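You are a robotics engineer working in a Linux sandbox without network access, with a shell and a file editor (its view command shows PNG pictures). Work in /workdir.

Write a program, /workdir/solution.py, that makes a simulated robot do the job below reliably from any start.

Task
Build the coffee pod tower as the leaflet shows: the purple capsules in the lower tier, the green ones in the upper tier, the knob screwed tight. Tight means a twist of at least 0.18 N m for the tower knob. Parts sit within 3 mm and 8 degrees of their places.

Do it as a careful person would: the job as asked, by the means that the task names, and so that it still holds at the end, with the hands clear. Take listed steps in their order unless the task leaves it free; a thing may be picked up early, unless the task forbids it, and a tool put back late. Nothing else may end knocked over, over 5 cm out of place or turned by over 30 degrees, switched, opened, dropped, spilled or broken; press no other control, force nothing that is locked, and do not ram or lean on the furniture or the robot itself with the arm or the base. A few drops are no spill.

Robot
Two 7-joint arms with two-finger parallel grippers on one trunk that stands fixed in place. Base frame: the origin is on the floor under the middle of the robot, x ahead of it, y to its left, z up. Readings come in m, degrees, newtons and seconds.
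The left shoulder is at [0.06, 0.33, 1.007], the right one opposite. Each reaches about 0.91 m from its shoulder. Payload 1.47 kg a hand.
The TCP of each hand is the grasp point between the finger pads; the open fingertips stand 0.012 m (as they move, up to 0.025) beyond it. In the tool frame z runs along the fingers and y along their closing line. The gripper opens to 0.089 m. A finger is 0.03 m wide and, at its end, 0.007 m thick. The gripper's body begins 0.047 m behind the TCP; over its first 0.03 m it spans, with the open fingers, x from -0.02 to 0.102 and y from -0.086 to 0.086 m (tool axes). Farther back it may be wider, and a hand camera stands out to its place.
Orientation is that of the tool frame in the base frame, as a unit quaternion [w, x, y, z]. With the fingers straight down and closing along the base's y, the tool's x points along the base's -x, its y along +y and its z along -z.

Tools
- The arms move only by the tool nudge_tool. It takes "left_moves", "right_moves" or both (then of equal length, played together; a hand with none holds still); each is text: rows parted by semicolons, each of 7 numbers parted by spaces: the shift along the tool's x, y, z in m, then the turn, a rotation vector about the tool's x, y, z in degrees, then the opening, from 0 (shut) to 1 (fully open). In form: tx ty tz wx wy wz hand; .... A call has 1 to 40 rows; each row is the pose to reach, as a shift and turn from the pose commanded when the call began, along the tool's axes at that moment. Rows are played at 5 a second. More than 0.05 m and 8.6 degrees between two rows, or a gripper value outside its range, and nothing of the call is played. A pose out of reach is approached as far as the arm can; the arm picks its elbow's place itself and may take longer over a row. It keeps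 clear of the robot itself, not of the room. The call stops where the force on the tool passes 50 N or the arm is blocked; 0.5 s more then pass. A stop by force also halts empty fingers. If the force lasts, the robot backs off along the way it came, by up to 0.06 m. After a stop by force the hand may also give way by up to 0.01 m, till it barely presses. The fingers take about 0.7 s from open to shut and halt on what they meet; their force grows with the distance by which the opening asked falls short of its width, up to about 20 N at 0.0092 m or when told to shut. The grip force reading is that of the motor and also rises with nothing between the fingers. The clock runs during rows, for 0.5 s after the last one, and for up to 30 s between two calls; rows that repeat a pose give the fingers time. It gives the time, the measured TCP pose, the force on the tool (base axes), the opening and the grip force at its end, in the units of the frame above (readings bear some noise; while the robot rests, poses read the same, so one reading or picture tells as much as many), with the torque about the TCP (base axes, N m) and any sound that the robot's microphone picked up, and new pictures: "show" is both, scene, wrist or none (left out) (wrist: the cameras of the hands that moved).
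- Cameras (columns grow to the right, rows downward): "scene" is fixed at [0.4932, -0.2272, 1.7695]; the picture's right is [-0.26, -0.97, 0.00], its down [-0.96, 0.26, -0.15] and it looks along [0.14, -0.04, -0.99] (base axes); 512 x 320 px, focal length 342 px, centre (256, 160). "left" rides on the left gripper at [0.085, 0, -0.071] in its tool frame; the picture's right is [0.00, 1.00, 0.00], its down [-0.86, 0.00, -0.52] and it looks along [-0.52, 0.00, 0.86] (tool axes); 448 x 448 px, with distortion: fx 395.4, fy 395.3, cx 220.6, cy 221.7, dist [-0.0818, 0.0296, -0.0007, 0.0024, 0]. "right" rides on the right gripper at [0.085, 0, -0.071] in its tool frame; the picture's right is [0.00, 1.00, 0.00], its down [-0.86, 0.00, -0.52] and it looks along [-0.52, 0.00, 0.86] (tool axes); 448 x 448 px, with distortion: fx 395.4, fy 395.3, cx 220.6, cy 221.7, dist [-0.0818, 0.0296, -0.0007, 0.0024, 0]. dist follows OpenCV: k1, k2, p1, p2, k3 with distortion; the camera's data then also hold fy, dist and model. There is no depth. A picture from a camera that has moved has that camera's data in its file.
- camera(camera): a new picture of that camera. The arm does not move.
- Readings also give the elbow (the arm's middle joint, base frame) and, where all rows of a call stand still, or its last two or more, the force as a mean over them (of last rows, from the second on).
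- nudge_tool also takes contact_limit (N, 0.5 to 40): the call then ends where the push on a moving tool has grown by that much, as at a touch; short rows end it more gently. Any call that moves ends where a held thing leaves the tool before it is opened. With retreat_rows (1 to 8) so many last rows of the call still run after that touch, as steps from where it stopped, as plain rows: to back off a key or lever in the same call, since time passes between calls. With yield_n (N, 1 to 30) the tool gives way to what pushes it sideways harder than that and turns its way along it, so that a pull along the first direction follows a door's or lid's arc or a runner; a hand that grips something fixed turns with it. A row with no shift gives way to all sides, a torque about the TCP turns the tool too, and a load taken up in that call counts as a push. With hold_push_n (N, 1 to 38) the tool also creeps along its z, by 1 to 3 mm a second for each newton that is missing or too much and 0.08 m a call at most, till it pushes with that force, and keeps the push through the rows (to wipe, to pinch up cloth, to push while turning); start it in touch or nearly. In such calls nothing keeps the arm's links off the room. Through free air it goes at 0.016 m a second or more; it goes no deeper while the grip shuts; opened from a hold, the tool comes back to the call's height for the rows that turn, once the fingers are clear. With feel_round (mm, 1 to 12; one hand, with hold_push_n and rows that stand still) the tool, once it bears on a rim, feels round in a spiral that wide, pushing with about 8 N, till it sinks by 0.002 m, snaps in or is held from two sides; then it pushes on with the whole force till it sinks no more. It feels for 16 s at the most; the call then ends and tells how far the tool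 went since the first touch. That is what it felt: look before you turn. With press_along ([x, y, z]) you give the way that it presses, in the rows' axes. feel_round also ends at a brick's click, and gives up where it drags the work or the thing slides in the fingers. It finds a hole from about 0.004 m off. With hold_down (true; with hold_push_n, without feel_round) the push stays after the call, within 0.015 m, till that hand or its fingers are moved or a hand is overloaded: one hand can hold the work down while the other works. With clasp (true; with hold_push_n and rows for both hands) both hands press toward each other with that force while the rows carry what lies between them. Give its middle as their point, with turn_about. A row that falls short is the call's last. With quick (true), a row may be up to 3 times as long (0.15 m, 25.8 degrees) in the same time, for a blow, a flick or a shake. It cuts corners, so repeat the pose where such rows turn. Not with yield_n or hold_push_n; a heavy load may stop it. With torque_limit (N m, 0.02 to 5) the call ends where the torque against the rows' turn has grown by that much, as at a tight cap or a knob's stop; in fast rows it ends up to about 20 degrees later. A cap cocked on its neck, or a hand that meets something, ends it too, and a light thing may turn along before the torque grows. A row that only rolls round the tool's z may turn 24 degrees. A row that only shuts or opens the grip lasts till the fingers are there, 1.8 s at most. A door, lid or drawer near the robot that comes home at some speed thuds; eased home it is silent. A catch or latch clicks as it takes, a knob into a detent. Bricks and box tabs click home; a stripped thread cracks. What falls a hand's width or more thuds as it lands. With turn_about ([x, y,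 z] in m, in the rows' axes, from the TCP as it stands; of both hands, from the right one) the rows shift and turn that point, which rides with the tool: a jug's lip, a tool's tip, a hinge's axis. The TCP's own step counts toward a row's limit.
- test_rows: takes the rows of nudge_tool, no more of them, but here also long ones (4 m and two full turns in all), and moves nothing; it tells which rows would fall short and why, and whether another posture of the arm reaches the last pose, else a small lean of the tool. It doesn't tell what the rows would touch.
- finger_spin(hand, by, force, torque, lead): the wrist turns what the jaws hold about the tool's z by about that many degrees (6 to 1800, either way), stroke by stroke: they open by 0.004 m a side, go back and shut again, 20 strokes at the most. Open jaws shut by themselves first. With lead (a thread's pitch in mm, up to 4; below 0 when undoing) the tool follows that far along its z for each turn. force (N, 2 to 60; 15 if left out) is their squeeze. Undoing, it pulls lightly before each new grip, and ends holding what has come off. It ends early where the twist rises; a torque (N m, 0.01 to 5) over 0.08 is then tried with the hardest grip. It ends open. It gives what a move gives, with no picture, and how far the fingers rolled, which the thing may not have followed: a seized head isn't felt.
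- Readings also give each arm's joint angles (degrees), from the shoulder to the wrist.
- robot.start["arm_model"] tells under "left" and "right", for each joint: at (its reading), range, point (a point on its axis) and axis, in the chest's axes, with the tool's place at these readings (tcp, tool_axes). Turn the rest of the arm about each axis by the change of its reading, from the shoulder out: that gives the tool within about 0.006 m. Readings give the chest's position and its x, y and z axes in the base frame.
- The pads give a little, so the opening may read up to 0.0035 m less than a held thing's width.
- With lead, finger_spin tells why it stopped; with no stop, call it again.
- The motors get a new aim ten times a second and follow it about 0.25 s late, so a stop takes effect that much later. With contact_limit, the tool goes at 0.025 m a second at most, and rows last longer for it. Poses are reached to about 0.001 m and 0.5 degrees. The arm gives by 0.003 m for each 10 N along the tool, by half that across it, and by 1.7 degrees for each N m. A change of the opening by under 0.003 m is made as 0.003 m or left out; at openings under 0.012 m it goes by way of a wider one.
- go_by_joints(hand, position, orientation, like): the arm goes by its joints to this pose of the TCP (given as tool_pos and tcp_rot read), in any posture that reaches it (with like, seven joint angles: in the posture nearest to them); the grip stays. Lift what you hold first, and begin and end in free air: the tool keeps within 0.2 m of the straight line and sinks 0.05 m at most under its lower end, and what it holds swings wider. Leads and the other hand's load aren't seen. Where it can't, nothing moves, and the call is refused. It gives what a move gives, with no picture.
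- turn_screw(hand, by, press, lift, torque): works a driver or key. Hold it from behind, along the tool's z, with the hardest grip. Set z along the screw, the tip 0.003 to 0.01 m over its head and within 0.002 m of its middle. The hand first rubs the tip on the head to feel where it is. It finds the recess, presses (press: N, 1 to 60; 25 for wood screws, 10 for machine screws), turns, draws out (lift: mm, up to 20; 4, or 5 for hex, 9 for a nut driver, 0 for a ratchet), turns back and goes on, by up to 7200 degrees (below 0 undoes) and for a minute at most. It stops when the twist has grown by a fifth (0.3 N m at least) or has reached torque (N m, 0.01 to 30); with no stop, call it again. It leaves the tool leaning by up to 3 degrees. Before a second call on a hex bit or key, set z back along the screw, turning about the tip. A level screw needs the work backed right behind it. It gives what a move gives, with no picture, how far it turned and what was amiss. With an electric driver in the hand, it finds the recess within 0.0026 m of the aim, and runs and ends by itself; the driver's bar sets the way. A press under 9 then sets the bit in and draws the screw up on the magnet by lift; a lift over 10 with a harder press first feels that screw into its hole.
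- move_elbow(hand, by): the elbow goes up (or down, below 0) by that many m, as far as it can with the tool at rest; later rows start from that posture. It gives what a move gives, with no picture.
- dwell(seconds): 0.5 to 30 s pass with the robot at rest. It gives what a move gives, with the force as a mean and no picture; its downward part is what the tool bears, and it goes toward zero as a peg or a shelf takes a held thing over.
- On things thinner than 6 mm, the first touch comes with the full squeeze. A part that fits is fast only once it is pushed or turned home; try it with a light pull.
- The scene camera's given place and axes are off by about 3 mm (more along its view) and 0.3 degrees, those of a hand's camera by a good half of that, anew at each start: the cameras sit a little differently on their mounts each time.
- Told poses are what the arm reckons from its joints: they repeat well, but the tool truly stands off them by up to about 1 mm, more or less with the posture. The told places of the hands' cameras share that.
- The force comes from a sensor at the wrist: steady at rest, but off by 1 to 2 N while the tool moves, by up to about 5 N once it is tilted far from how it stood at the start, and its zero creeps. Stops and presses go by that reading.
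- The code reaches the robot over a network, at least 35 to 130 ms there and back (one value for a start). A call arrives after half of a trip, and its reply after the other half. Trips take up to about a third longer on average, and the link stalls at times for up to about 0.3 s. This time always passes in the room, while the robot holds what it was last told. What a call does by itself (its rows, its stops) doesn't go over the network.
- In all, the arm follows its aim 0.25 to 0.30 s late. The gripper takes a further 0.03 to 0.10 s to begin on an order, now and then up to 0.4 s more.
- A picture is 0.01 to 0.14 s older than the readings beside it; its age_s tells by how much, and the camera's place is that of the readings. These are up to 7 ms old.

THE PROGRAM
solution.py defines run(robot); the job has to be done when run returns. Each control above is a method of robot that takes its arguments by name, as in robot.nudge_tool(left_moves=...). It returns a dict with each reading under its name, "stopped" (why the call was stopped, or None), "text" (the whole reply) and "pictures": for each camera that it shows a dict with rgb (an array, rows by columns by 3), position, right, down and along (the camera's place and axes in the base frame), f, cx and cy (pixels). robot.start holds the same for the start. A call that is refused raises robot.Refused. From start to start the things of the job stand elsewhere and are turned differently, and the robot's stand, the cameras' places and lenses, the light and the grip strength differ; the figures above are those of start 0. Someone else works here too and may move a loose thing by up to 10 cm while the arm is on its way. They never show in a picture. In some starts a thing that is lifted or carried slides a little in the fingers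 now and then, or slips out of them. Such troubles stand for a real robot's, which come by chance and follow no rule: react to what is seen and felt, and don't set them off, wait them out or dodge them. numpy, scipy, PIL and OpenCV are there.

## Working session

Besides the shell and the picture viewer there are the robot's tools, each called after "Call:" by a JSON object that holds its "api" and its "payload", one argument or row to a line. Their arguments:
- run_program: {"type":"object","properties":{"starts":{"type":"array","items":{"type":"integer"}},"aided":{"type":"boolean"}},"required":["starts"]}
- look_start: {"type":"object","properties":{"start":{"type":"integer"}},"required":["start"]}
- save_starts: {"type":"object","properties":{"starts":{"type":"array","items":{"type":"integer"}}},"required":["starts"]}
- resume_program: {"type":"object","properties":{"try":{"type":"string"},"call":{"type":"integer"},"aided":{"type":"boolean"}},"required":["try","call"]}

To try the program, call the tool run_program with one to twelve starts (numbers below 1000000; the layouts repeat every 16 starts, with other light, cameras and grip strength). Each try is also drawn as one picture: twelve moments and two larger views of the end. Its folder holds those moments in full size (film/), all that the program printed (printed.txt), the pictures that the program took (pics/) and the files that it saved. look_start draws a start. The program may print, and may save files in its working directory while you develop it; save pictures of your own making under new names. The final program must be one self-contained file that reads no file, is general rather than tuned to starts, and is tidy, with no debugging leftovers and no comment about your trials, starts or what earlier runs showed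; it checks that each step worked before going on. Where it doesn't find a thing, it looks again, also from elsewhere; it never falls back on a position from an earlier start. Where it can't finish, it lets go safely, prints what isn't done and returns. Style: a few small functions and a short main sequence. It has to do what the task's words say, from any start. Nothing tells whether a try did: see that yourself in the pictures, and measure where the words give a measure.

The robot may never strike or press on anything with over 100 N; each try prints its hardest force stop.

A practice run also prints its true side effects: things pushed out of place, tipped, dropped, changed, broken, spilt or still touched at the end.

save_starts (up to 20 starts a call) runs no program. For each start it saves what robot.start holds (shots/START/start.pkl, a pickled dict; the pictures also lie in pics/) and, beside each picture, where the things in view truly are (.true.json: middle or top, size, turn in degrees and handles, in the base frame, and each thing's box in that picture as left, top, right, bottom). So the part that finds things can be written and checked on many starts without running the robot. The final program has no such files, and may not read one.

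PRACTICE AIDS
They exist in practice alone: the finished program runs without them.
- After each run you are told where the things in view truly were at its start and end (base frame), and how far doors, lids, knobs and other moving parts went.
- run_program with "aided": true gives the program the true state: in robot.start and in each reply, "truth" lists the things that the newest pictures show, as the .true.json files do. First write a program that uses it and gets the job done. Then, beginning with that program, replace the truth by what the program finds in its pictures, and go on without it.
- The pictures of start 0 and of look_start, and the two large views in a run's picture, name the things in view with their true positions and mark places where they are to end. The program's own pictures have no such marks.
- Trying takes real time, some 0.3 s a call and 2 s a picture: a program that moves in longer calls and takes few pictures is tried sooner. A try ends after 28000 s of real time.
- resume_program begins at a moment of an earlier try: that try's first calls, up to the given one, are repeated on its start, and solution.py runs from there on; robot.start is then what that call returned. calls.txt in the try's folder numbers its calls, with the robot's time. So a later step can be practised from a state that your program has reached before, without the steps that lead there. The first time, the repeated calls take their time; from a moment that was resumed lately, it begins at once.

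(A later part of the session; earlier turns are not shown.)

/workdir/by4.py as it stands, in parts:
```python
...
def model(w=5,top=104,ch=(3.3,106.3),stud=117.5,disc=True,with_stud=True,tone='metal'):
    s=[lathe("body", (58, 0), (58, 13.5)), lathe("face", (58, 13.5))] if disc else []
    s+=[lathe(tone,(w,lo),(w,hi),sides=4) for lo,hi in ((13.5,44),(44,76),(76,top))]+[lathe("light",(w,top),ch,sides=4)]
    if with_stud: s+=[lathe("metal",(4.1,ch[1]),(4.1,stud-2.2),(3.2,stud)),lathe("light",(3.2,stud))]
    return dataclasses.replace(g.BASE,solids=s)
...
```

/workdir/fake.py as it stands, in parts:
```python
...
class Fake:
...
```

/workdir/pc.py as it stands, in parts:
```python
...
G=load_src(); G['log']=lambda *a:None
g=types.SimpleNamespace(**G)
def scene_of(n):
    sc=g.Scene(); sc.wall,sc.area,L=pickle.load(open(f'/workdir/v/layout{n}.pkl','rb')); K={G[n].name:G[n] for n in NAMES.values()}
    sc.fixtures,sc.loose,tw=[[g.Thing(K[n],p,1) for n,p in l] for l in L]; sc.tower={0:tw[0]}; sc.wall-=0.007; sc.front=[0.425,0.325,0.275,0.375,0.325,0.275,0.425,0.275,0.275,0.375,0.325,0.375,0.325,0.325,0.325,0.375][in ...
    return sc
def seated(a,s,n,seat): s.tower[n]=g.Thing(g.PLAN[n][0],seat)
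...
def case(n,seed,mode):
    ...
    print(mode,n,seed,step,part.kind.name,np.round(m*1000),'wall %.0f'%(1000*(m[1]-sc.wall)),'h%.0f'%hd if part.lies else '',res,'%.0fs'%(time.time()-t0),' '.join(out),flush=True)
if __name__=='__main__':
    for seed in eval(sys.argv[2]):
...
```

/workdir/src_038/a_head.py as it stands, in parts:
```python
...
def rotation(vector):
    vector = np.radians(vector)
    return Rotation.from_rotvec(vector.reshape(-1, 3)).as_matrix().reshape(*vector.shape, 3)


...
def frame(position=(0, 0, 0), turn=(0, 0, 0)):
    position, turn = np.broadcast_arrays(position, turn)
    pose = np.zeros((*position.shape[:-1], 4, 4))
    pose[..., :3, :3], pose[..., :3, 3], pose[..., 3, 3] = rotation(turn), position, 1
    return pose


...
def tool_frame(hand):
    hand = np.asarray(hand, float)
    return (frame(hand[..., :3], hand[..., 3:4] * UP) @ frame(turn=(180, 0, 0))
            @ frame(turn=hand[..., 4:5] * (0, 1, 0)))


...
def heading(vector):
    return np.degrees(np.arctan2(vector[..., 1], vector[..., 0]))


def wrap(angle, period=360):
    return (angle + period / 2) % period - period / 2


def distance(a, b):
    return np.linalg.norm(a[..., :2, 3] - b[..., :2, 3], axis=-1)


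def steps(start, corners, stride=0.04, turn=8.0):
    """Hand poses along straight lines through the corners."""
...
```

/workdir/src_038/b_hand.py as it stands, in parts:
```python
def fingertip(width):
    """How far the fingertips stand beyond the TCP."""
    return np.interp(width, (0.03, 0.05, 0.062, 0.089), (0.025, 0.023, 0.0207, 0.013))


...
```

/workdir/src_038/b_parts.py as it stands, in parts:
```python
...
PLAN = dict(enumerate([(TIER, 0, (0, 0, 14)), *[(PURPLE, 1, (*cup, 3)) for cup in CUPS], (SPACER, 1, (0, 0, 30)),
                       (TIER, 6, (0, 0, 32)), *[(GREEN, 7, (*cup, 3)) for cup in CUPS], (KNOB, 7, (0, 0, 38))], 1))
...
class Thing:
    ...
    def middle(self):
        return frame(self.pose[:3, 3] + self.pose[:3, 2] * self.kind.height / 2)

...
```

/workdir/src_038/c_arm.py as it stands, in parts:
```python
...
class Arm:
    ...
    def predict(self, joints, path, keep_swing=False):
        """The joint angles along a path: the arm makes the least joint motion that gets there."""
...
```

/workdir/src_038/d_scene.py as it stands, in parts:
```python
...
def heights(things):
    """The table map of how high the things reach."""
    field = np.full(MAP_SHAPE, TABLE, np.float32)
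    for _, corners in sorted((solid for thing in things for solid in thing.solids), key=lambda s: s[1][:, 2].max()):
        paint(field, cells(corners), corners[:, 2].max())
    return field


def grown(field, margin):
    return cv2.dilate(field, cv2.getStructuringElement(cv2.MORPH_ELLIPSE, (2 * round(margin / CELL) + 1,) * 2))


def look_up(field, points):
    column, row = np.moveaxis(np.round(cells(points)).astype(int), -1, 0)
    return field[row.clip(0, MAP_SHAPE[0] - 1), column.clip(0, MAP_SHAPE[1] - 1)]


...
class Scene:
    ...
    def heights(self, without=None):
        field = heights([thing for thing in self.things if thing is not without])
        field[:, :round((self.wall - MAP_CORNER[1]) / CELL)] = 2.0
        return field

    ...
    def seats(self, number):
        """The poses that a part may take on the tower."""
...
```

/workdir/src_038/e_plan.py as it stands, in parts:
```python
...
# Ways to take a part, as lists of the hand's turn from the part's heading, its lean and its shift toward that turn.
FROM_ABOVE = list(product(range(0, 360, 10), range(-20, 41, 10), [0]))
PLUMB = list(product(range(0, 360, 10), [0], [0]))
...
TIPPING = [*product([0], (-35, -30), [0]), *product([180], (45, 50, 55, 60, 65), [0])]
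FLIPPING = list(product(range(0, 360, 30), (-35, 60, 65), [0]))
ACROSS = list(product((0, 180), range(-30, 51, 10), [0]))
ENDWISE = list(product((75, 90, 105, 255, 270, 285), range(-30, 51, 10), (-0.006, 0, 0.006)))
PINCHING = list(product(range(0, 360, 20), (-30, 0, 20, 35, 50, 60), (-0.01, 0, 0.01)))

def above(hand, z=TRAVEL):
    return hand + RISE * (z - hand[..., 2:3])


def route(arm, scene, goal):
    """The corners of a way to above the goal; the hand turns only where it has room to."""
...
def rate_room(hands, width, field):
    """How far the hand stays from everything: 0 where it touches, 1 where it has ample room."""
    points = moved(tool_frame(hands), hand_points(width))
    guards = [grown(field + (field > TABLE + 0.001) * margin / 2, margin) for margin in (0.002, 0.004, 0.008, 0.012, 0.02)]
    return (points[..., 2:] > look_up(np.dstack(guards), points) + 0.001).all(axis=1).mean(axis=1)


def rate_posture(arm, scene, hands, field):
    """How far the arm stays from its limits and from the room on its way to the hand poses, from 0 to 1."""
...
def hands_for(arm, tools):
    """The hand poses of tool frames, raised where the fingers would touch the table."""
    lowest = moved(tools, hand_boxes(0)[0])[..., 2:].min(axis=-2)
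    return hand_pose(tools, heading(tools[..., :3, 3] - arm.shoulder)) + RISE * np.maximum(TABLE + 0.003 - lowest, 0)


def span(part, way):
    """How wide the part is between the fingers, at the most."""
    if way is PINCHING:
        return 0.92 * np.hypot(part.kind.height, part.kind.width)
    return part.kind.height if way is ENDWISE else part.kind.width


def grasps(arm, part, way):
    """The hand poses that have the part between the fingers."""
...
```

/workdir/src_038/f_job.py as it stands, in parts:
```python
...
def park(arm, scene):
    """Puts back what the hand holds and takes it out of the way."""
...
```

```bash
cd /workdir && tail -15 /tmp/bash_jobs.1000/a99a7b35d140/stdout; cat v/rc_?.txt | awk '{print $NF}' | head -0; cat v/rc_?.txt | cut -c1-150 | head -100
```

```text
[tower 108] rolled 6 5 8 green capsule [ 818. -140.] wall 329 h-175 FAILED neither hand can take the green capsule 31s g(-42,20) p(19,20) g(6,0) p(-21,-0) g(64,-20) p(-111,-20)
[tower 152] rolled 13 5 8 green capsule [ 758. -132.] wall 337 h7 FAILED neither hand can take the green capsule 33s g(7,0) p(17,0) g(48,0) p(-23,-0) g(59,-20) p(67,-20)
[tower 300] knob 2 0 12 knob [ 539. -510.] wall 9 h115 FAILED neither hand can take the knob 3s 
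[tower 87] knob 5 0 12 knob [ 628. -186.] wall 283 h-94 FAILED neither hand can take the knob 4s 
[tower 267] knob 7 0 12 knob [ 639. -561.] wall 8 h38 FAILED neither hand can take the knob 3s 
[tower 160] knob 5 1 12 knob [ 700. -180.] wall 289 h-86 FAILED neither hand can take the knob 3s 
[tower 108] knob 9 1 12 knob [ 545. -141.] wall 328 h25 FAILED the hand has no room to set the knob down 3s g(-50,50)
[tower 285] knob 12 1 12 knob [ 469. -514.] wall 5 h163 FAILED neither hand can take the knob 3s 
[tower 314] knob 2 2 12 knob [ 477. -514.] wall 5 h178 FAILED neither hand can take the knob 2s 
[tower 282] knob 7 2 12 knob [ 703. -566.] wall 3 h29 FAILED neither hand can take the knob 2s 
[tower 276] other 6 0 6 spacer [863.  49.] wall 518 h41 FAILED neither hand can take the spacer 4s 
[tower 172] other 6 1 8 green capsule [867. -99.] wall 370 h52 FAILED neither hand can take the green capsule 8s g(-42,20) p(19,20) g(6,0) p(-21,-0) g(64,-20) p(-111,-20)
[tower 177] other 2 2 5 purple capsule [ 381. -173.] wall 346 h21 FAILED neither hand can take the purple capsule 3s 
[tower 221] other 12 2 8 green capsule [ 469. -444.] wall 75 h-40 FAILED neither hand can take the green capsule 4s g(31,20) p(32,20)
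192
[tower 110] rolled 0 0 10 green capsule [ 625. -224.] wall 345  ok 35s g(7,10) p(56,10) g(22,50) p(-58,50) g(-133,-30) p(-60,51) g(-60,10) p(-54,10)
[tower 199] rolled 1 0 3 purple capsule [ 455. -283.] wall 238  ok 43s g(-23,0) p(-32,0) g(65,-20) p(-102,-20) g(-143,10) p(-103,10) g(-28,-30) p(-60,
[tower 86] rolled 2 0 11 green capsule [ 468. -206.] wall 313  ok 30s g(12,30) p(52,30) g(-128,-30) p(20,51) g(20,0) p(42,0)
[tower 338] rolled 3 0 9 green capsule [429.   3.] wall 472  ok 39s g(73,-20) p(143,-20) g(95,0) p(73,-0) g(29,0) p(49,-0) g(49,45) p(100,-36) g(110,-
[tower 362] rolled 4 0 11 green capsule [383.   5.] wall 476  ok 30s g(-29,0) p(-69,0) g(-144,-30) p(-80,51) g(-70,10) p(-29,10)
[tower 219] rolled 5 0 2 purple capsule [374. -62.] wall 407  ok 49s g(37,-10) p(106,-10) g(-135,40) p(56,40) g(2,0) p(-44,-0) g(14,0) p(94,-0) g(-176
[tower 276] rolled 6 0 6 spacer [863.  49.] wall 518 h41 FAILED neither hand can take the spacer 13s 
[tower 120] rolled 7 0 6 spacer [ 509. -289.] wall 280  ok 28s g(-170,0) g(-170,-30) p(-0,60) g(-0,0) p(-4,0)
[tower 268] rolled 8 0 8 green capsule [ 516. -449.] wall 22  ok 58s g(10,-10) p(41,-10) g(7,-10) p(1,-10) g(-154,30) p(-89,30) g(81,-30) g(81,-10) p(
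[tower 120] rolled 9 0 10 green capsule [ 525. -192.] wall 277  ok 22s g(37,0) p(61,0) g(-43,55) p(-160,-26) g(-160,0) p(-139,0)
[tower 225] rolled 10 0 9 green capsule [ 428. -413.] wall 108  ok 31s g(-31,10) p(-20,10) g(-36,0) p(-100,0) g(-82,55) p(-160,-26) g(-150,0) p(-130,0
[tower 169] rolled 11 0 8 green capsule [ 461. -262.] wall 209  ok 61s g(42,0) p(79,-0) g(28,20) p(29,20) g(-47,0) p(-51,0) g(-134,0) p(46,-0) g(121,-
[tower 119] rolled 12 0 2 purple capsule [ 507. -349.] wall 170  ok 48s g(18,0) p(32,-0) g(30,-20) p(132,-20) g(72,0) p(62,-0) g(-113,0) p(-53,-0) g(-
[tower 103] rolled 13 0 11 green capsule [ 620. -251.] wall 218  ok 29s g(-93,-10) p(-53,-10) g(-158,-35) p(-140,46) g(-140,0) p(-143,-0)
[tower 149] rolled 14 0 2 purple capsule [ 505. -283.] wall 288  ok 42s g(-18,0) p(-66,0) g(14,0) p(24,0) g(30,0) p(114,-0) g(15,10) p(-65,10) g(-65,-
[tower 203] rolled 15 0 5 purple capsule [ 485. -189.] wall 280  ok 11s g(-138,-30) p(-120,51) g(-120,-10) p(-115,-10)
[tower 104] rolled 0 1 10 green capsule [ 616. -280.] wall 289  ok 39s g(7,10) p(56,10) g(-49,30) p(-69,30) g(21,-30) p(40,51) g(20,10) p(16,10)
[tower 204] rolled 1 1 3 purple capsule [ 446. -226.] wall 295  ok 39s g(-23,0) p(-32,0) g(65,-20) p(-102,-20) g(-36,0) p(-56,0) g(-56,45) p(-20,-35) 
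[tower 262] rolled 2 1 2 purple capsule [ 350. -374.] wall 145  ok 45s g(46,-10) p(22,-10) g(-42,0) p(-28,0) g(-94,0) p(-98,-0) g(-186,20) p(134,20) g
[tower 237] rolled 3 1 4 purple capsule [ 486. -283.] wall 186  ok 33s g(15,0) p(63,-0) g(74,0) p(54,-0) g(-126,-30) p(-60,51) g(-50,10) p(-47,10)
[tower 371] rolled 4 1 6 spacer [ 439. -452.] wall 19  ok 33s g(89,-30) g(-71,60) p(-80,-30) g(-80,0) p(-79,0)
[tower 95] rolled 5 1 3 purple capsule [ 535. -296.] wall 173  ok 39s g(-145,30) p(66,30) g(2,-10) p(-4,-10) g(-96,0) p(-96,0) g(-96,-30) p(-40,51) g(
[tower 172] rolled 6 1 8 green capsule [867. -99.] wall 370 h52 FAILED neither hand can take the green capsule 32s g(-42,20) p(19,20) g(6,0) p(-21,-0)
[tower 157] rolled 7 1 3 purple capsule [ 502. -203.] wall 366  ok 28s g(-177,10) p(-34,10) g(-139,30) p(56,30) g(-114,-30) p(-120,51) g(-80,0) p(-54,
[tower 184] rolled 8 1 6 spacer [ 435. -167.] wall 304  ok 25s g(2,0) p(2,0) g(77,45) p(100,-45) g(100,0) p(111,-0)
[tower 360] rolled 9 1 6 spacer [542. 161.] wall 630  ok 26s g(4,10) p(104,10) g(-151,-35) p(-40,55) g(-40,0) p(1,-0)
[tower 283] rolled 10 1 5 purple capsule [ 421. -473.] wall 48  ok 42s g(57,-30) g(97,0) p(137,0) g(-43,45) p(-40,-36) g(-40,0) p(-40,-0)
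[tower 244] rolled 11 1 9 green capsule [ 590. -451.] wall 20  ok 43s g(28,20) p(29,20) g(-47,0) p(-51,0) g(93,-30) p(-127,-30) g(-52,45) p(-160,-36) 
[tower 291] rolled 12 1 5 purple capsule [425.   8.] wall 527  ok 27s g(-87,0) p(-127,-0) g(-52,45) p(-40,-36) g(-40,0) p(-38,-0)
[tower 94] rolled 13 1 2 purple capsule [ 515. -167.] wall 302  ok 50s g(4,0) p(7,-0) g(-2,0) p(-13,0) g(-2,-10) p(7,-10) g(-16,0) p(-16,-0) g(-121,-3
[tower 232] rolled 14 1 2 purple capsule [ 507. -449.] wall 122  ok 39s g(-58,0) p(-66,-0) g(-36,0) p(24,0) g(30,0) p(114,-0) g(-118,45) p(60,-36) g(2
[tower 111] rolled 15 1 2 purple capsule [ 576. -164.] wall 305  ok 36s g(-58,0) p(-55,0) g(-64,0) p(25,0) g(-18,0) p(-25,-0) g(16,0) p(16,-0) g(-89,-
[tower 86] rolled 0 2 6 spacer [ 638. -255.] wall 314  ok 16s g(13,45) p(-120,-45) g(-120,0) p(-94,0)
[tower 108] rolled 1 2 3 purple capsule [ 557. -297.] wall 224  ok 30s g(-23,0) p(-32,0) g(65,-20) p(-132,-20) g(-136,-30) p(-80,51) g(-60,0) p(-52,-0
[tower 177] rolled 2 2 5 purple capsule [ 381. -173.] wall 346  ok 51s g(23,-20) p(23,-20) g(-69,0) p(31,-0) g(-59,65) p(-60,-16) g(-50,0) p(-48,-0)
[tower 271] rolled 3 2 5 purple capsule [622.  66.] wall 535  ok 42s g(68,20) g(68,10) p(108,10) g(108,-30) p(100,51) g(110,-10) p(133,-10)
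[tower 260] rolled 4 2 11 green capsule [476. -39.] wall 432  ok 26s g(-12,-30) p(-52,-30) g(-52,65) p(-60,-16) g(-60,10) p(-29,10)
[tower 187] rolled 5 2 2 purple capsule [ 373. -122.] wall 347  ok 46s g(37,-10) p(106,-10) g(-135,40) p(56,40) g(2,0) p(-44,-0) g(-22,10) p(98,10) g(
[tower 246] rolled 6 2 3 purple capsule [ 494. -283.] wall 186  ok 39s g(96,0) p(-31,0) g(53,0) p(59,0) g(63,0) p(63,-0) g(-117,-30) p(-80,51) g(-70,1
[tower 281] rolled 7 2 9 green capsule [540. -28.] wall 541  ok 27s g(75,-20) p(-24,-20) g(13,0) p(56,0) g(63,45) p(60,-36) g(60,0) p(46,-0)
[tower 247] rolled 8 2 10 green capsule [ 377. -140.] wall 331  ok 21s g(-154,30) p(-89,30) g(-52,55) p(-40,-26) g(-30,0) p(-29,0)
[tower 201] rolled 9 2 5 purple capsule [483. -63.] wall 406  ok 23s g(-94,50) p(106,50) g(106,-30) p(80,51) g(90,0) p(131,-0)
[tower 141] rolled 10 2 3 purple capsule [453. -92.] wall 429  ok 41s g(-59,0) p(-20,0) g(54,-20) p(-90,-20) g(-93,0) p(87,0) g(12,-30) p(-60,51) g(-5
[tower 260] rolled 11 2 5 purple capsule [444. -19.] wall 452  ok 29s g(-66,0) p(-6,-0) g(99,-30) p(-60,51) g(-50,0) p(9,-0)
[tower 221] rolled 12 2 8 green capsule [ 469. -444.] wall 75  ok 66s g(31,20) p(32,20) g(-20,20) g(76,-20) p(-18,-20) g(21,0) p(62,0) g(-40,0) p(-20,
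[tower 356] rolled 13 2 11 green capsule [ 418. -450.] wall 19  ok 44s g(-95,60) g(-155,40) p(-155,40) g(-155,-30) p(20,51) g(30,0) p(37,0)
[tower 350] rolled 14 2 10 green capsule [ 444. -550.] wall 21  ok 36s g(42,-20) p(124,-20) g(81,-20) p(41,-20) g(116,-30) p(60,51) g(60,0) p(94,0)
[tower 293] rolled 15 2 3 purple capsule [ 403. -104.] wall 365  ok 25s g(86,0) p(45,-0) g(-18,0) p(-25,-0) g(-118,-30) p(80,51) g(30,10) p(25,10)
[tower 305] rolled 0 3 4 purple capsule [ 496. -489.] wall 80  ok 35s g(31,0) p(46,0) g(-48,10) p(112,10) g(-158,-35) p(-80,46) g(-70,10) p(-54,10)
[tower 363] rolled 1 3 11 green capsule [471.  76.] wall 597  ok 16s g(-58,55) p(-20,-26) g(-30,0) p(-42,0)
[tower 235] rolled 2 3 11 green capsule [476.  11.] wall 530  ok 25s g(58,0) p(18,-0) g(18,-30) p(20,51) g(30,0) p(42,0)
[tower 313] rolled 3 3 5 purple capsule [473.  17.] wall 486  ok 27s g(7,-10) p(27,-10) g(102,-30) p(100,51) g(120,-10) p(133,-10)
[tower 220] rolled 4 3 2 purple capsule [ 481. -238.] wall 233  ok 46s g(-82,-10) p(-119,-10) g(80,-10) p(-19,-10) g(28,0) p(71,-0) g(12,0) p(32,0) g(
[tower 89] rolled 5 3 8 green capsule [ 455. -182.] wall 287  ok 71s g(-25,-20) p(-34,-20) g(28,0) p(46,-0) g(-26,0) p(-34,0) g(-183,-30) g(87,0) p(87
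[tower 93] rolled 6 3 10 green capsule [ 629. -202.] wall 267  ok 36s g(64,-20) p(-111,-20) g(-14,30) p(-74,30) g(106,-30) p(60,51) g(130,-10) p(139,-
[tower 79] rolled 7 3 6 spacer [ 550. -300.] wall 269  ok 37s g(-4,20) g(-64,0) p(-4,-0) g(-4,45) p(60,-45) g(60,0) p(86,-0)
[tower 90] rolled 8 3 11 green capsule [ 546. -258.] wall 213  ok 26s g(28,40) p(68,40) g(-22,65) p(-20,-16) g(-20,0) p(-19,0)
[tower 175] rolled 9 3 8 green capsule [ 471. -208.] wall 261  ok 36s g(68,-10) p(71,-10) g(28,0) p(-19,0) g(7,0) p(61,-0) g(99,-30) p(-40,51) g(-30,0
[tower 302] rolled 10 3 6 spacer [392.  57.] wall 578  ok 27s g(-21,0) p(-61,-0) g(14,-30) p(-20,60) g(-20,0) p(10,-0)
[tower 201] rolled 11 3 11 green capsule [ 429. -266.] wall 205  ok 26s g(-34,-10) p(-34,-10) g(-34,65) p(40,-16) g(50,0) p(19,0)
[tower 182] rolled 12 3 3 purple capsule [ 418. -139.] wall 380  ok 42s g(10,-20) p(132,-20) g(72,0) p(62,-0) g(123,0) p(63,0) g(-42,60) p(-40,-21) g(
[tower 100] rolled 13 3 2 purple capsule [ 512. -178.] wall 291  ok 37s g(4,0) p(7,-0) g(-2,0) p(-13,0) g(18,-10) p(37,-10) g(116,-30) p(-60,51) g(-60
[tower 190] rolled 14 3 6 spacer [ 465. -242.] wall 329  ok 28s g(63,0) p(23,0) g(-82,50) p(-0,-40) g(-0,0) p(-36,0)
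[tower 279] rolled 15 3 3 purple capsule [419. -97.] wall 372  ok 30s g(56,0) p(45,0) g(-18,0) p(-25,-0) g(-32,65) p(-40,-16) g(20,10) p(25,10)
[tower 95] rolled 0 4 2 purple capsule [ 624. -274.] wall 295  ok 48s g(43,10) p(16,10) g(56,-10) p(-44,-10) g(-19,0) p(-4,-0) g(10,20) p(-70,20) g(-1
[tower 328] rolled 1 4 4 purple capsule [461.  29.] wall 550  ok 23s g(65,-20) p(-102,-20) g(-73,-30) p(-80,51) g(-60,0) p(-52,-0)
[tower 209] rolled 2 4 9 green capsule [ 472. -402.] wall 117  ok 41s g(-3,0) p(-18,0) g(43,-20) p(72,-20) g(52,0) p(-108,-0) g(-108,-30) p(20,51) g(2
[tower 136] rolled 3 4 6 spacer [ 625. -302.] wall 167  ok 24s g(79,0) p(119,0) g(119,-30) p(-40,60) g(-40,0) p(3,-0)
[tower 276] rolled 4 4 2 purple capsule [ 429. -101.] wall 370  ok 37s g(38,10) p(61,10) g(80,-10) p(-19,-10) g(18,0) p(71,-0) g(-76,-30) p(-80,51) g(
[tower 161] rolled 5 4 2 purple capsule [ 398. -131.] wall 338  ok 50s g(37,-10) p(106,-10) g(-135,40) p(56,40) g(2,0) p(-44,-0) g(63,0) p(-97,-0) g(-
[tower 322] rolled 6 4 11 green capsule [ 532. -448.] wall 21  ok 41s g(-90,50) g(110,-10) p(10,-10) g(10,45) p(120,-36) g(130,-10) p(139,-10)
[tower 85] rolled 7 4 6 spacer [ 547. -318.] wall 251  ok 37s g(-13,0) g(-13,0) p(-153,0) g(-153,-35) p(-120,55) g(-120,0) p(-94,0)
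[tower 198] rolled 8 4 2 purple capsule [ 487. -352.] wall 119  ok 48s g(20,0) p(51,-0) g(3,-20) p(-159,-20) g(9,0) p(81,0) g(66,-10) p(26,-10) g(-79,
[tower 362] rolled 9 4 9 green capsule [ 409. -458.] wall 11  ok 31s g(-12,0) p(-19,-0) g(17,0) p(61,-0) g(-82,65) p(-160,-16) g(-160,0) p(-139,0)
[tower 235] rolled 10 4 4 purple capsule [440.   6.] wall 527  ok 35s g(54,-20) p(-90,-20) g(-91,0) p(-71,0) g(19,-30) p(-60,51) g(-50,0) p(-40,-0)
[tower 138] rolled 11 4 2 purple capsule [ 717. -309.] wall 162  ok 48s g(-38,0) p(-61,-0) g(-39,-20) p(-141,-20) g(-85,0) p(-61,0) g(-102,20) p(58,20
[tower 100] rolled 12 4 6 spacer [ 481. -193.] wall 326  ok 41s g(2,0) g(-38,0) p(-38,0) g(-38,-30) p(60,60) g(60,0) p(92,0)
[tower 163] rolled 13 4 10 green capsule [519. -11.] wall 458  ok 47s g(59,-20) p(67,-20) g(-8,0) g(12,0) p(12,-0) g(12,45) p(40,-36) g(40,0) p(37,0)
[tower 111] rolled 14 4 4 purple capsule [ 547. -302.] wall 269  ok 28s g(-40,0) p(-66,0) g(-133,0) g(-133,0) p(-93,-0) g(-93,45) p(60,-35) g(20,0) p(
[tower 85] rolled 15 4 6 spacer [ 604. -157.] wall 312  ok 5s g(-153,-35) p(60,55) g(60,0) p(75,0)
[tower 358] rolled 0 5 4 purple capsule [ 479. -547.] wall 22  ok 35s g(31,0) p(46,0) g(104,-20) p(-76,-20) g(-151,-30) p(-80,51) g(-70,10) p(-54,10)
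[tower 327] rolled 1 5 4 purple capsule [486.  44.] wall 565  ok 33s g(65,-20) p(-102,-20) g(-5,0) p(-45,0) g(-45,55) p(-40,-26) g(-40,0) p(-42,-0)
[tower 108] rolled 2 5 2 purple capsule [ 462. -267.] wall 252  ok 69s g(46,-10) p(22,-10) g(-2,-10) p(-28,-10) g(16,0) p(42,-0) g(107,0) p(107,0) g(-
[tower 229] rolled 3 5 2 purple capsule [ 480. -147.] wall 322  ok 37s g(-20,10) p(43,10) g(-156,10) p(-27,10) g(5,0) p(63,0) g(56,-35) p(60,46) g(80,
[tower 99] rolled 4 5 3 purple capsule [ 598. -209.] wall 262  ok 44s g(80,-10) p(-19,-10) g(18,0) p(11,-0) g(33,20) p(-147,20) g(-57,65) p(-60,-16) g
[tower 314] rolled 5 5 5 purple capsule [439.  95.] wall 564  ok 25s g(31,0) p(-89,-0) g(-89,-30) p(-40,51) g(10,0) p(26,-0)
[tower 108] rolled 6 5 8 green capsule [ 818. -140.] wall 329 h-175 FAILED neither hand can take the green capsule 31s g(-42,20) p(19,20) g(6,0) p(-21
[tower 247] rolled 7 5 3 purple capsule [ 428. -151.] wall 418  ok 37s g(-177,10) p(-34,10) g(-139,30) p(56,30) g(-2,0) p(-2,0) g(-2,45) p(0,-36) g(-4
[tower 326] rolled 8 5 3 purple capsule [410.  52.] wall 523  ok 27s g(-7,-20) p(-159,-20) g(-121,-10) p(-99,-10) g(-25,60) p(-20,-21) g(-20,0) p(-19,
[tower 116] rolled 9 5 2 purple capsule [ 620. -296.] wall 173  ok 48s g(-9,20) p(-89,20) g(-46,0) p(-29,0) g(-107,-10) p(-109,-10) g(-49,0) p(-129,0)
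[tower 272] rolled 10 5 11 green capsule [478.  56.] wall 577  ok 15s g(-10,65) p(20,-15) g(40,0) p(50,-0)
[tower 176] rolled 11 5 9 green capsule [ 505. -341.] wall 130  ok 42s g(28,20) p(29,20) g(-47,0) p(-51,0) g(-149,10) p(-89,10) g(-164,-30) p(-60,51) 
[tower 197] rolled 12 5 3 purple capsule [ 410. -125.] wall 394  ok 42s g(10,-20) p(132,-20) g(72,0) p(62,-0) g(16,0) p(16,-0) g(106,-30) p(80,51) g(-
[tower 152] rolled 13 5 8 green capsule [ 758. -132.] wall 337 h7 FAILED neither hand can take the green capsule 33s g(7,0) p(17,0) g(48,0) p(-23,-0) 
[tower 269] rolled 14 5 8 green capsule [ 439. -106.] wall 465  ok 48s g(2,0) p(-56,0) g(51,-10) p(34,-10) g(42,-20) p(124,-20) g(113,0) p(53,0) g(-52
[tower 105] rolled 15 5 8 green capsule [ 586. -202.] wall 267  ok 16s g(-29,0) p(-35,0) g(27,0) p(45,0) g(63,-10) p(135,-10) g(24,45) p(120,-36) g(12
[tower 89] knob 0 0 12 knob [ 668. -354.] wall 215  ok 8s g(51,40) p(-49,40) g(-139,-35) p(-60,55) g(-90,0) p(64,-0)
[tower 328] knob 1 0 12 knob [ 463. -510.] wall 11  ok 7s g(-86,60) g(-66,60) p(-20,-30) g(-20,0) p(69,-0)
[tower 300] knob 2 0 12 knob [ 539. -510.] wall 9 h115 FAILED neither hand can take the knob 3s 
[tower 107] knob 3 0 12 knob [ 628. -266.] wall 203  ok 8s g(29,50) p(-51,50) g(-126,-30) p(-60,60) g(-80,0) p(72,0)
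```

```bash
cd /workdir && rm v/rc_[a-z].txt; cat > why.py <<'E'
# what rules out the grasps of a hard case
from pc import *
import rc
def upto(n,step,keep=None):
    sc=scene_of(n)
    for k in range(1,step+1):
        part=min((t for t in sc.loose if t.kind is g.PLAN[k][0]),key=lambda t:g.distance(t.pose,sc.tower[0].pose))
        if k<step: sc.loose.remove(part); seated(None,sc,k,sc.seats(k)[0])
    return sc,part
def lying(part,x,y,h): part.pose=g.frame((x,y,0.74),g.UP*h)@part.kind.on_side
def real(name):
    if name=='502': sc,part=upto(6,6); lying(part,0.785,0.106,47); return 6,sc,6,part
    if name=='502b': sc,part=upto(6,6); lying(part,0.785,0.106,-43); return 6,sc,6,part
    if name=='506':
        sc,part=upto(10,11); part.pose=g.frame((0.517,0.092,0.74+0.045),(0,180,0)); return 10,sc,11,part
    n,seed=map(int,name.split('/')); return (n,*rc.case(n,seed,'rolled'))
if __name__=='__main__':
  for name in sys.argv[1:]:
    n,sc,step,part=real(name); F=Fake(G,n); arms=(g.Arm(F,'right'),g.Arm(F,'left')); g.park(arms[1],sc); g.park(arms[0],sc)
    print(name,part.kind.name,part.middle[:3,3],g.heading(part.pose[:3,2]),[(t.kind.name[:3],np.round(t.pose[:2,3]*1000).tolist()) for t in sc.things if g.distance(t.pose,part.pose)<0.25])
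    for arm in arms:
        for wn in (('ACROSS','ENDWISE','PINCHING') if part.lies else ('FROM_ABOVE','FLIPPING','PINCHING')):
            way=G[wn]; H=g.grasps(arm,part,way); field=sc.heights(part)
            r=g.rate_room(H,g.span(part,way)+g.CLEARANCE,field); p=g.rate_posture(arm,sc,H,field)
            bare=copy_=g.copy(sc); bare.loose=[]; r2=g.rate_room(H,g.span(part,way)+g.CLEARANCE,bare.heights())
            print('  ',arm.side,wn,len(H),'room',(r>0).sum(),'posture',(p>0).sum(),'both',((r>0)&(p>0)).sum(),'both w/o loose',((r2>0)&(p>0)).sum(), 'room-ok',sorted({(int(round(h[3]/10)*10),int(round(h[4]))) for h in H[r>0]})[:14])
E
python3 why.py 502 502b 506 6/0 6/1 6/5 13/5
```

```text
502 spacer [0.785 0.106 0.751] 46.99999999999999 [('lab', [659.0, 165.0]), ('tie', [793.0, -30.0]), ('gre', [827.0, -143.0]), ('gre', [635.0, -55.0]), ('spa', [774.0, 94.0]), ('pur', [759.0, -151.0])]
   right ACROSS 18 room 4 posture 1 both 0 both w/o loose 0 room-ok [(-130, 30), (-130, 40), (-130, 50), (50, -30)]
   right ENDWISE 162 room 49 posture 0 both 0 both w/o loose 0 room-ok [(-60, -30), (-60, -20), (-60, -10), (-40, -20), (-40, -10), (-40, 0), (-30, -20), (-30, -10), (-30, 0), (-30, 10), (120, 10), (120, 20), (120, 30), (120, 40)]
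   right PINCHING 324 room 56 posture 16 both 0 both w/o loose 0 room-ok [(-130, 50), (-130, 60), (-50, -30), (-50, 0), (-30, 0), (-10, -30), (-10, 0), (10, -30), (10, 0), (30, -30), (110, 50), (110, 60), (130, 0), (130, 20)]
   left ACROSS 18 room 4 posture 2 both 0 both w/o loose 0 room-ok [(-130, 30), (-130, 40), (-130, 50), (50, -30)]
   left ENDWISE 162 room 49 posture 54 both 0 both w/o loose 0 room-ok [(-60, -30), (-60, -20), (-60, -10), (-40, -20), (-40, -10), (-40, 0), (-30, -20), (-30, -10), (-30, 0), (-30, 10), (120, 10), (120, 20), (120, 30), (120, 40)]
   left PINCHING 324 room 56 posture 68 both 0 both w/o loose 0 room-ok [(-190, 0), (-190, 20), (-190, 35), (-190, 50), (-170, 0), (-170, 20), (-170, 35), (-170, 50), (-170, 60), (-150, 20), (-150, 35), (-150, 50), (-150, 60), (-130, 50)]
502b spacer [0.785 0.106 0.751] -43.0 [('lab', [659.0, 165.0]), ('tie', [793.0, -30.0]), ('gre', [635.0, -55.0]), ('spa', [773.0, 117.0])]
   right ACROSS 18 room 8 posture 0 both 0 both w/o loose 0 room-ok [(-40, -10), (-40, 0), (-40, 10), (140, 0), (140, 10), (140, 20), (140, 30), (140, 40)]
   right ENDWISE 162 room 6 posture 12 both 0 both w/o loose 0 room-ok [(-150, 20), (-150, 30), (-150, 40), (-150, 50), (30, -30), (30, -20)]
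   right PINCHING 324 room 59 posture 13 both 0 both w/o loose 0 room-ok [(-140, 20), (-140, 35), (-140, 50), (-140, 60), (-60, -30), (-60, 0), (-40, 0), (-20, 0), (0, -30), (0, 0), (20, -30), (20, 0), (40, -30), (120, 0)]
   left ACROSS 18 room 8 posture 6 both 0 both w/o loose 0 room-ok [(-40, -10), (-40, 0), (-40, 10), (140, 0), (140, 10), (140, 20), (140, 30), (140, 40)]
   left ENDWISE 162 room 6 posture 20 both 0 both w/o loose 0 room-ok [(-150, 20), (-150, 30), (-150, 40), (-150, 50), (30, -30), (30, -20)]
   left PINCHING 324 room 59 posture 67 both 0 both w/o loose 0 room-ok [(-180, 0), (-180, 20), (-180, 35), (-180, 50), (-160, 0), (-160, 20), (-160, 35), (-160, 50), (-160, 60), (-140, 20), (-140, 35), (-140, 50), (-140, 60), (-60, -30)]
506 green capsule [0.517  0.092  0.7625] 0.0 [('lab', [560.0, 113.0]), ('gre', [517.0, 92.0])]
   right FROM_ABOVE 252 room 0 posture 182 both 0 both w/o loose 0 room-ok []
   right FLIPPING 36 room 0 posture 10 both 0 both w/o loose 0 room-ok []
   right PINCHING 324 room 1 posture 179 both 0 both w/o loose 0 room-ok [(20, 60)]
   left FROM_ABOVE 252 room 0 posture 206 both 0 both w/o loose 0 room-ok []
   left FLIPPING 36 room 0 posture 22 both 0 both w/o loose 0 room-ok []
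   left PINCHING 324 room 1 posture 230 both 0 both w/o loose 0 room-ok [(20, 60)]
[tower 276] 6/0 spacer [0.8627 0.0492 0.751 ] 41.096844131775484 [('lea', [919.0, -171.0]), ('lab', [659.0, 165.0]), ('tie', [793.0, -30.0]), ('gre', [827.0, -143.0]), ('gre', [635.0, -55.0]), ('spa', [851.0, 39.0]), ('pur', [759.0, -151.0])]
   right ACROSS 18 room 0 posture 0 both 0 both w/o loose 0 room-ok []
   right ENDWISE 162 room 4 posture 0 both 0 both w/o loose 0 room-ok [(-60, 30), (-60, 40), (-60, 50), (120, -30)]
   right PINCHING 324 room 11 posture 0 both 0 both w/o loose 0 room-ok [(-100, 60), (-80, 0), (-80, 20), (-80, 35), (-80, 50), (-80, 60), (-60, 35), (100, -30), (100, 0), (120, -30)]
   left ACROSS 18 room 0 posture 0 both 0 both w/o loose 0 room-ok []
   left ENDWISE 162 room 4 posture 9 both 0 both w/o loose 1 room-ok [(-60, 30), (-60, 40), (-60, 50), (120, -30)]
   left PINCHING 324 room 11 posture 10 both 0 both w/o loose 3 room-ok [(-100, 60), (-80, 0), (-80, 20), (-80, 35), (-80, 50), (-80, 60), (-60, 35), (100, -30), (100, 0), (120, -30)]
[tower 172] 6/1 green capsule [ 0.8675 -0.0986  0.762 ] 51.729228752657264 [('lea', [919.0, -171.0]), ('gre', [854.0, -116.0]), ('gre', [635.0, -55.0]), ('bas', [721.0, -188.0]), ('tie', [721.0, -188.0]), ('pur', [759.0, -151.0]), ('pur', [684.0, -150.0]), ('pur', [683.0, -224.0]), ('pur', [757.0, -226.0]), ('spa', [721.0, -188.0]), ('tie', [721.0, -188.0])]
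   right ACROSS 18 room 0 posture 0 both 0 both w/o loose 0 room-ok []
   right ENDWISE 162 room 26 posture 3 both 0 both w/o loose 0 room-ok [(-50, 40), (-50, 50), (-40, 10), (-40, 20), (-40, 30), (-40, 40), (-40, 50), (-20, 10), (-20, 20), (-20, 30), (140, -30), (140, -20), (140, -10), (160, -30)]
   right PINCHING 324 room 18 posture 6 both 0 both w/o loose 0 room-ok [(-150, 20), (-130, 0), (-30, 0), (-10, 20), (10, 20), (30, 20), (50, 0), (50, 20), (150, 0), (150, 20), (170, 0), (170, 20), (190, 20)]
   left ACROSS 18 room 0 posture 0 both 0 both w/o loose 0 room-ok []
   left ENDWISE 162 room 26 posture 0 both 0 both w/o loose 0 room-ok [(-200, -30), (-200, -20), (-200, -10), (-200, 0), (-200, 10), (-200, 20), (-50, 40), (-50, 50), (-40, 10), (-40, 20), (-40, 30), (-40, 40), (-40, 50), (-20, 10)]
   left PINCHING 324 room 18 posture 0 both 0 both w/o loose 0 room-ok [(-190, 0), (-190, 20), (-170, 20), (-150, 20), (-130, 0), (-30, 0), (-10, 20), (10, 20), (30, 20), (50, 0), (50, 20), (150, 0), (150, 20)]
[tower 108] 6/5 green capsule [ 0.8181 -0.1399  0.762 ] -174.8126874944258 [('lea', [919.0, -171.0]), ('gre', [840.0, -138.0]), ('gre', [635.0, -55.0]), ('bas', [721.0, -188.0]), ('tie', [721.0, -188.0]), ('pur', [759.0, -151.0]), ('pur', [684.0, -150.0]), ('pur', [683.0, -224.0]), ('pur', [757.0, -226.0]), ('spa', [721.0, -188.0]), ('tie', [721.0, -188.0])]
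   right ACROSS 18 room 7 posture 2 both 0 both w/o loose 0 room-ok [(10, -20), (10, -10), (190, 10), (190, 20), (190, 30), (190, 40), (190, 50)]
   right ENDWISE 162 room 0 posture 0 both 0 both w/o loose 0 room-ok []
   right PINCHING 324 room 35 posture 56 both 0 both w/o loose 0 room-ok [(-150, 20), (-150, 35), (-130, 20), (-130, 35), (-110, 20), (-110, 35), (-110, 50), (-10, 0), (10, 0), (30, 0), (50, 0), (70, -30), (150, 35), (170, 20)]
   left ACROSS 18 room 7 posture 0 both 0 both w/o loose 0 room-ok [(-170, 10), (-170, 20), (-170, 30), (-170, 40), (-170, 50), (10, -20), (10, -10)]
   left ENDWISE 162 room 0 posture 0 both 0 both w/o loose 0 room-ok []
   left PINCHING 324 room 35 posture 0 both 0 both w/o loose 0 room-ok [(-190, 20), (-190, 35), (-170, 20), (-170, 35), (-150, 20), (-150, 35), (-130, 20), (-130, 35), (-110, 20), (-110, 35), (-110, 50), (-10, 0), (10, 0), (30, 0)]
[tower 152] 13/5 green capsule [ 0.7582 -0.1325  0.762 ] 6.823518657195646 [('lea', [797.0, -145.0]), ('gre', [736.0, -135.0]), ('bas', [607.0, -149.0]), ('tie', [607.0, -149.0]), ('pur', [647.0, -113.0]), ('pur', [572.0, -109.0]), ('pur', [568.0, -184.0]), ('pur', [643.0, -188.0]), ('spa', [607.0, -149.0]), ('tie', [607.0, -149.0])]
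   right ACROSS 18 room 0 posture 2 both 0 both w/o loose 0 room-ok []
   right ENDWISE 162 room 0 posture 18 both 0 both w/o loose 0 room-ok []
   right PINCHING 324 room 10 posture 82 both 6 both w/o loose 6 room-ok [(-150, 20), (-30, 20), (-10, 20), (10, 20), (30, 20), (150, 20), (170, 20), (190, 20)]
   left ACROSS 18 room 0 posture 0 both 0 both w/o loose 0 room-ok []
   left ENDWISE 162 room 0 posture 4 both 0 both w/o loose 0 room-ok []
   left PINCHING 324 room 10 posture 17 both 0 both w/o loose 0 room-ok [(-210, 20), (-190, 20), (-170, 20), (-150, 20), (-30, 20), (-10, 20), (10, 20), (30, 20)]
```

```bash
cd /workdir && cat > why2.py <<'E'
from why import *
def slacks(arm,scene,hands,field):
    joints,guard=np.broadcast_to(arm.joints,(len(hands),7)),g.grown(field,0.08); out=[]
    start,(low,high)=np.broadcast_to(arm.hand,hands.shape),arm.model['range'].T
    for goal in (*g.route(arm,scene,g.above(hands))[2:],hands):
        joints,start=arm.predict(joints,g.steps(start,[goal],0.08,20)+[goal]*2,True)[-1],goal
        tool,links,_=arm.links(joints); elbow,wrist=links[:,3],links[:,4]
        out.append(np.c_[np.linalg.norm(tool[:,:3,3]-goal[:,:3],axis=-1)*1000,np.minimum(joints-low,high-joints).min(-1),joints[:,3],joints[:,5],1000*(wrist[:,2]-g.look_up(guard,wrist)),1000*np.linalg.norm(wrist-links[:,0],axis=-1)])
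    return np.hstack(out[1:])
if __name__=='__main__':
  for name,side,wn in (('502',1,'ENDWISE'),('502',1,'PINCHING'),('6/1',0,'PINCHING'),('6/5',0,'PINCHING')):
    n,sc,step,part=real(name); F=Fake(G,n); arms=(g.Arm(F,'right'),g.Arm(F,'left')); g.park(arms[1],sc); g.park(arms[0],sc)
    arm=arms[side]; way=G[wn]; H=g.grasps(arm,part,way); field=sc.heights(part); r=g.rate_room(H,g.span(part,way)+g.CLEARANCE,field)
    S=slacks(arm,sc,H[r>0],field); print(name,wn)
    for k in np.argsort(S[:,11]+S[:,6])[:6]: print('  ',H[r>0][k].round(3),r[r>0][k],S[k].round().astype(int))
  print(arm.model['point'],arm.model['range'],arm.model['tcp'])
  L=arm.links(arm.joints); print(np.linalg.norm(np.diff(np.vstack([L[1],L[0][:3,3]]),axis=0),axis=1))
E
python3 why2.py
```

```text
502 ENDWISE
   [  0.788   0.104   0.77  -28.     10.   ] 0.2 [309   8  19  85 525 649 140 -53 -35  54  75 568]
   [  0.791   0.1     0.77  -43.    -10.   ] 0.8 [ 571 -143   72   75  801  591  380 -234  129   56  385  391]
   [  0.782   0.108   0.77  -28.    -10.   ] 0.6 [ 407 -206   91   93  455  538  642 -307  170    9  191  190]
   [  0.79    0.103   0.768 152.      0.   ] 0.6 [1300 -237 -240   15  576  432  757 -138 -141 -210  249  107]
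   [  0.793   0.098   0.772 137.     20.   ] 0.8 [  978   -95    94   234   252   530   767 -2542   577  -541   280    97]
   [  0.788   0.104   0.772 152.     40.   ] 0.6 [ 629 -519  290 -119  198  448  238 -526  353 -225  264  627]
502 PINCHING
   [  0.786   0.105   0.771 147.     50.   ] 0.4 [  924  -127  -130   264   295   163   477 -2059  -480   344   205   211]
   [   0.793    0.104    0.772 -193.      35.   ] 0.8 [  727  -700   206   372   213    56   498 -1206   170   320   186   190]
   [  0.789   0.103   0.772 147.     20.   ] 0.6 [ 1078  -198    81   250   825   569   486 -1284   959   757    84   210]
   [0.795 0.107 0.768 7.    0.   ] 0.6 [448 -48 -36 110 578 567 109 -79  46  91 282 636]
   [   0.799    0.121    0.771 -133.      50.   ] 0.2 [ 557 -697  112  143  358  463  331 -840  464  121  255  495]
   [  0.792   0.107   0.772   7.    -30.   ] 0.6 [ 1452  -219   400    25   862   642   208 -2858   763    78   -22   639]
[tower 172] 6/1 PINCHING
   [ 0.874 -0.097  0.772 11.729 20.   ] 0.6 [  845   -78   259   179 -1246   308   315  -965   482  -102   260   424]
   [ 0.854 -0.097  0.772 -8.271 20.   ] 0.2 [  803   -68   249   167 -1207   258   729  -497   575  -124   279    85]
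   [  0.859  -0.094   0.773 -28.271   0.   ] 0.2 [  918  -781  -562   -46    71   252   708 -1473  -915  -285 -1042   216]
   [ 0.859 -0.109  0.772 51.729 20.   ] 0.4 [  915   -99   280   212 -1345   408   504 -1328 -1331   575   206   477]
   [ 0.864 -0.098  0.772 -8.271 20.   ] 0.6 [  758   -59   240   158 -1145   211   333  -502    23   123 -1223   649]
   [   0.871   -0.097    0.772 -148.271   20.   ] 0.2 [  755  -533    92   161   666   534   789 -1066  1247   471    89   204]
[tower 108] 6/5 PINCHING
   [   0.833   -0.133    0.772 -154.813   35.   ] 0.4 [  470 -2179 -2182   622  -127   599   609 -1570 -1573   626   312   144]
   [  0.812  -0.14    0.772 185.187  20.   ] 0.8 [  908  -973  -976   -20  -812   494   485 -1173 -1176  -335    -3   333]
   [   0.812   -0.143    0.772 -154.813   20.   ] 0.8 [ 1089   -67    21  -100  -231   649   748 -1583 -1586  -622   330    82]
   [ 0.818 -0.14   0.773  5.187  0.   ] 0.8 [  62 -367 -370  -35  129  622  744 -503 -497 -174 -976  124]
   [   0.825   -0.125    0.772 -114.813   35.   ] 0.2 [  974  -116   190   139   250    89   619 -2045  1231   123   306   290]
   [   0.821   -0.137    0.772 -134.813   20.   ] 0.4 [ 1388 -1489 -1492  -310   690   516   831 -3744 -2334  -298   340   107]
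[[ 0.06   -0.33    0.    ]
 [ 0.06   -0.33    0.    ]
 [-0.0675 -0.1531  0.1957]
 [-0.0252 -0.1567  0.2266]
 [ 0.2939 -0.2558  0.3345]
 [ 0.2939 -0.2558  0.3345]
 [ 0.3637 -0.2859  0.2375]] [[-175.  175.]
 [-116.  118.]
 [-175.  175.]
 [  -3.  181.]
 [-175.  175.]
 [ -95.  178.]
 [-175.  175.]] [ 0.3637 -0.2858  0.0877]
[0.     0.293  0.0525 0.3511 0.     0.1232 0.1498]
```

```bash
cd /workdir && cat > why3.py <<'E'
from why import *
from itertools import product
rng=np.random.default_rng(0)
for name in sys.argv[1:]:
    n,sc,step,part=real(name); F=Fake(G,n); arms=(g.Arm(F,'right'),g.Arm(F,'left')); g.park(arms[1],sc); g.park(arms[0],sc)
    for arm in arms:
        N=6000; ahead=g.heading(part.middle[:3,3]-arm.shoulder)
        yaw=ahead+rng.uniform(-150,150,N); lean=rng.uniform(-35,65,N); sh=rng.uniform(-0.025,0.025,N); up=rng.uniform(0,0.3,N)*part.kind.width
        W=g.span(part,g.PINCHING)
        c=part.middle[:3,3]+g.rotation(yaw[:,None]*g.UP)[...,0]*sh[:,None]+up[:,None]*g.UP
        H=g.hands_for(arm,g.tool_frame(np.c_[c,yaw,lean])@g.frame(g.UP*(0.010-g.fingertip(W))))
        field=sc.heights(part); p=g.rate_posture(arm,sc,H,field); ok=p>0; r=np.zeros(N)
        if ok.any(): r[ok]=g.rate_room(H[ok],W+g.CLEARANCE,field)
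        print(name,arm.side,'posture',ok.sum(),'both',(r>0).sum())
        for k in sorted(np.flatnonzero(r>0),key=lambda k:abs(sh[k])+up[k])[:7]: print('     yaw %.0f (rel. part %.0f) lean %.0f shift %.0f up %.0f room %.1f posture %.2f'%(yaw[k],g.wrap(yaw[k]-g.heading(part.pose[:3,2])),lean[k],sh[k]*1000,up[k]*1000,r[k],p[k]))
E
time python3 why3.py 502 506 6/0 6/1 6/5 13/5
```

```text
502 right posture 237 both 0
502 left posture 1148 both 9
     yaw -32 (rel. part -79) lean 20 shift 21 up 2 room 0.2 posture 0.45
     yaw -1 (rel. part -48) lean 19 shift 21 up 4 room 0.6 posture 0.14
     yaw -10 (rel. part -57) lean 22 shift 21 up 5 room 0.4 posture 0.81
     yaw 0 (rel. part -47) lean 25 shift 22 up 6 room 0.2 posture 0.75
     yaw -35 (rel. part -82) lean 20 shift 22 up 6 room 0.2 posture 0.39
     yaw -43 (rel. part -90) lean 21 shift 25 up 4 room 0.2 posture 0.14
     yaw -22 (rel. part -69) lean 26 shift 24 up 4 room 0.2 posture 0.79
506 right posture 4316 both 43
     yaw 14 (rel. part 14) lean 2 shift -13 up 2 room 0.2 posture 1.00
     yaw 17 (rel. part 17) lean 9 shift -16 up 4 room 0.4 posture 1.00
     yaw 14 (rel. part 14) lean 5 shift -12 up 7 room 0.2 posture 1.00
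     yaw 15 (rel. part 15) lean -6 shift -17 up 3 room 0.2 posture 1.00
     yaw 20 (rel. part 20) lean 15 shift -19 up 3 room 0.4 posture 0.69
     yaw 4 (rel. part 4) lean 12 shift -20 up 1 room 0.2 posture 0.95
     yaw 19 (rel. part 19) lean 8 shift -21 up 1 room 0.6 posture 1.00
506 left posture 5038 both 60
     yaw 15 (rel. part 15) lean -2 shift -16 up 0 room 0.2 posture 1.00
     yaw 21 (rel. part 21) lean 20 shift -17 up 0 room 0.4 posture 0.14
     yaw 22 (rel. part 22) lean 15 shift -16 up 1 room 0.2 posture 0.49
     yaw 18 (rel. part 18) lean -1 shift -12 up 9 room 0.2 posture 1.00
     yaw 20 (rel. part 20) lean 65 shift -12 up 8 room 0.4 posture 0.17
     yaw 19 (rel. part 19) lean 15 shift -18 up 3 room 0.4 posture 0.42
     yaw 15 (rel. part 15) lean -3 shift -15 up 8 room 0.2 posture 1.00
[tower 276] 6/0 right posture 11 both 0
6/0 left posture 164 both 0
[tower 172] 6/1 right posture 140 both 0
6/1 left posture 0 both 0
[tower 108] 6/5 right posture 789 both 0
6/5 left posture 0 both 0
[tower 152] 13/5 right posture 1756 both 255
     yaw 24 (rel. part 17) lean 20 shift -0 up 1 room 0.4 posture 0.97
     yaw -22 (rel. part -29) lean 8 shift -1 up 1 room 0.4 posture 0.05
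     yaw 2 (rel. part -5) lean 18 shift 0 up 4 room 0.2 posture 0.92
     yaw -3 (rel. part -10) lean 14 shift -1 up 2 room 0.6 posture 0.93
     yaw -9 (rel. part -16) lean 9 shift -2 up 3 room 0.6 posture 0.55
     yaw -7 (rel. part -14) lean 9 shift -2 up 3 room 0.6 posture 0.62
     yaw -1 (rel. part -8) lean 9 shift 3 up 2 room 0.4 posture 0.48
13/5 left posture 252 both 0
real	0m15.688s
user	0m14.197s
sys	0m1.545s
```

```bash
cd /workdir && cat fault.py sub.py; grep -h "left the tool" runs/0[2-4]*/printed.txt | sed 's/;.*//' | sort | uniq -c; ls runs | sed 's/_.*//' | sort | uniq -c | tail -22 | tr '\n' ' '
```

```text
# ---- practice only: let go of some parts on purpose, to exercise the recovery
_bring, _n = bring, [0]
def bring(arm, scene, goals, z=TRAVEL):
    if not _n[0]:
        rng = np.random.default_rng(int(abs(arm.mount[:3, 3]).sum() * 1e9))
        _n.append({int(k): (rng.uniform(0.03, 0.12), rng.uniform(-25, 25)) for k in (rng.integers(2, 6), rng.integers(7, 10), rng.integers(11, 17))})
    _n[0] += 1
    if _n[0] in _n[1]:
        rise, lean = _n[1][_n[0]]
        log('  DROP', arm.held.kind.name, rise, lean)
        arm.move(above(arm.hand, arm.hand[2] + rise))
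        if arm.held.kind is not TIER: arm.move(arm.hand + (0, 0, 0, 0, lean * (rise > 0.05) * (abs(arm.hand[4]) < 25)))
        arm.grip(arm.width + 0.02)
        raise Failed('dropped on purpose')
    return _bring(arm, scene, goals, z)
def sub(f,*pairs):
    f='/workdir/src/'+f; s=open(f).read()
    for a,b in pairs:
        assert s.count(a)==1,(f,a,s.count(a))
        s=s.replace(a,b)
    open(f,'w').write(s)
      4 Held up: stopped in row 10 (right hand): the held thing left the tool
      1 Held up: stopped in row 15 (right hand): the held thing left the tool
      1 Held up: stopped in row 4 (left hand): the held thing left the tool
      2 Held up: stopped in row 4 (right hand): the held thing left the tool
      8 Held up: stopped in row 5 (right hand): the held thing left the tool
      2 Held up: stopped in row 6 (right hand): the held thing left the tool
      1 Held up: stopped in row 7 (right hand): the held thing left the tool
      1 021       1 022       1 023       1 024      10 025       8 026       6 027       6 028      12 029       2 030      12 031       1 032      12 033      12 034       1 035       1 036      12 037       1 038       1 039       1 040       1 041      12 042 
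```

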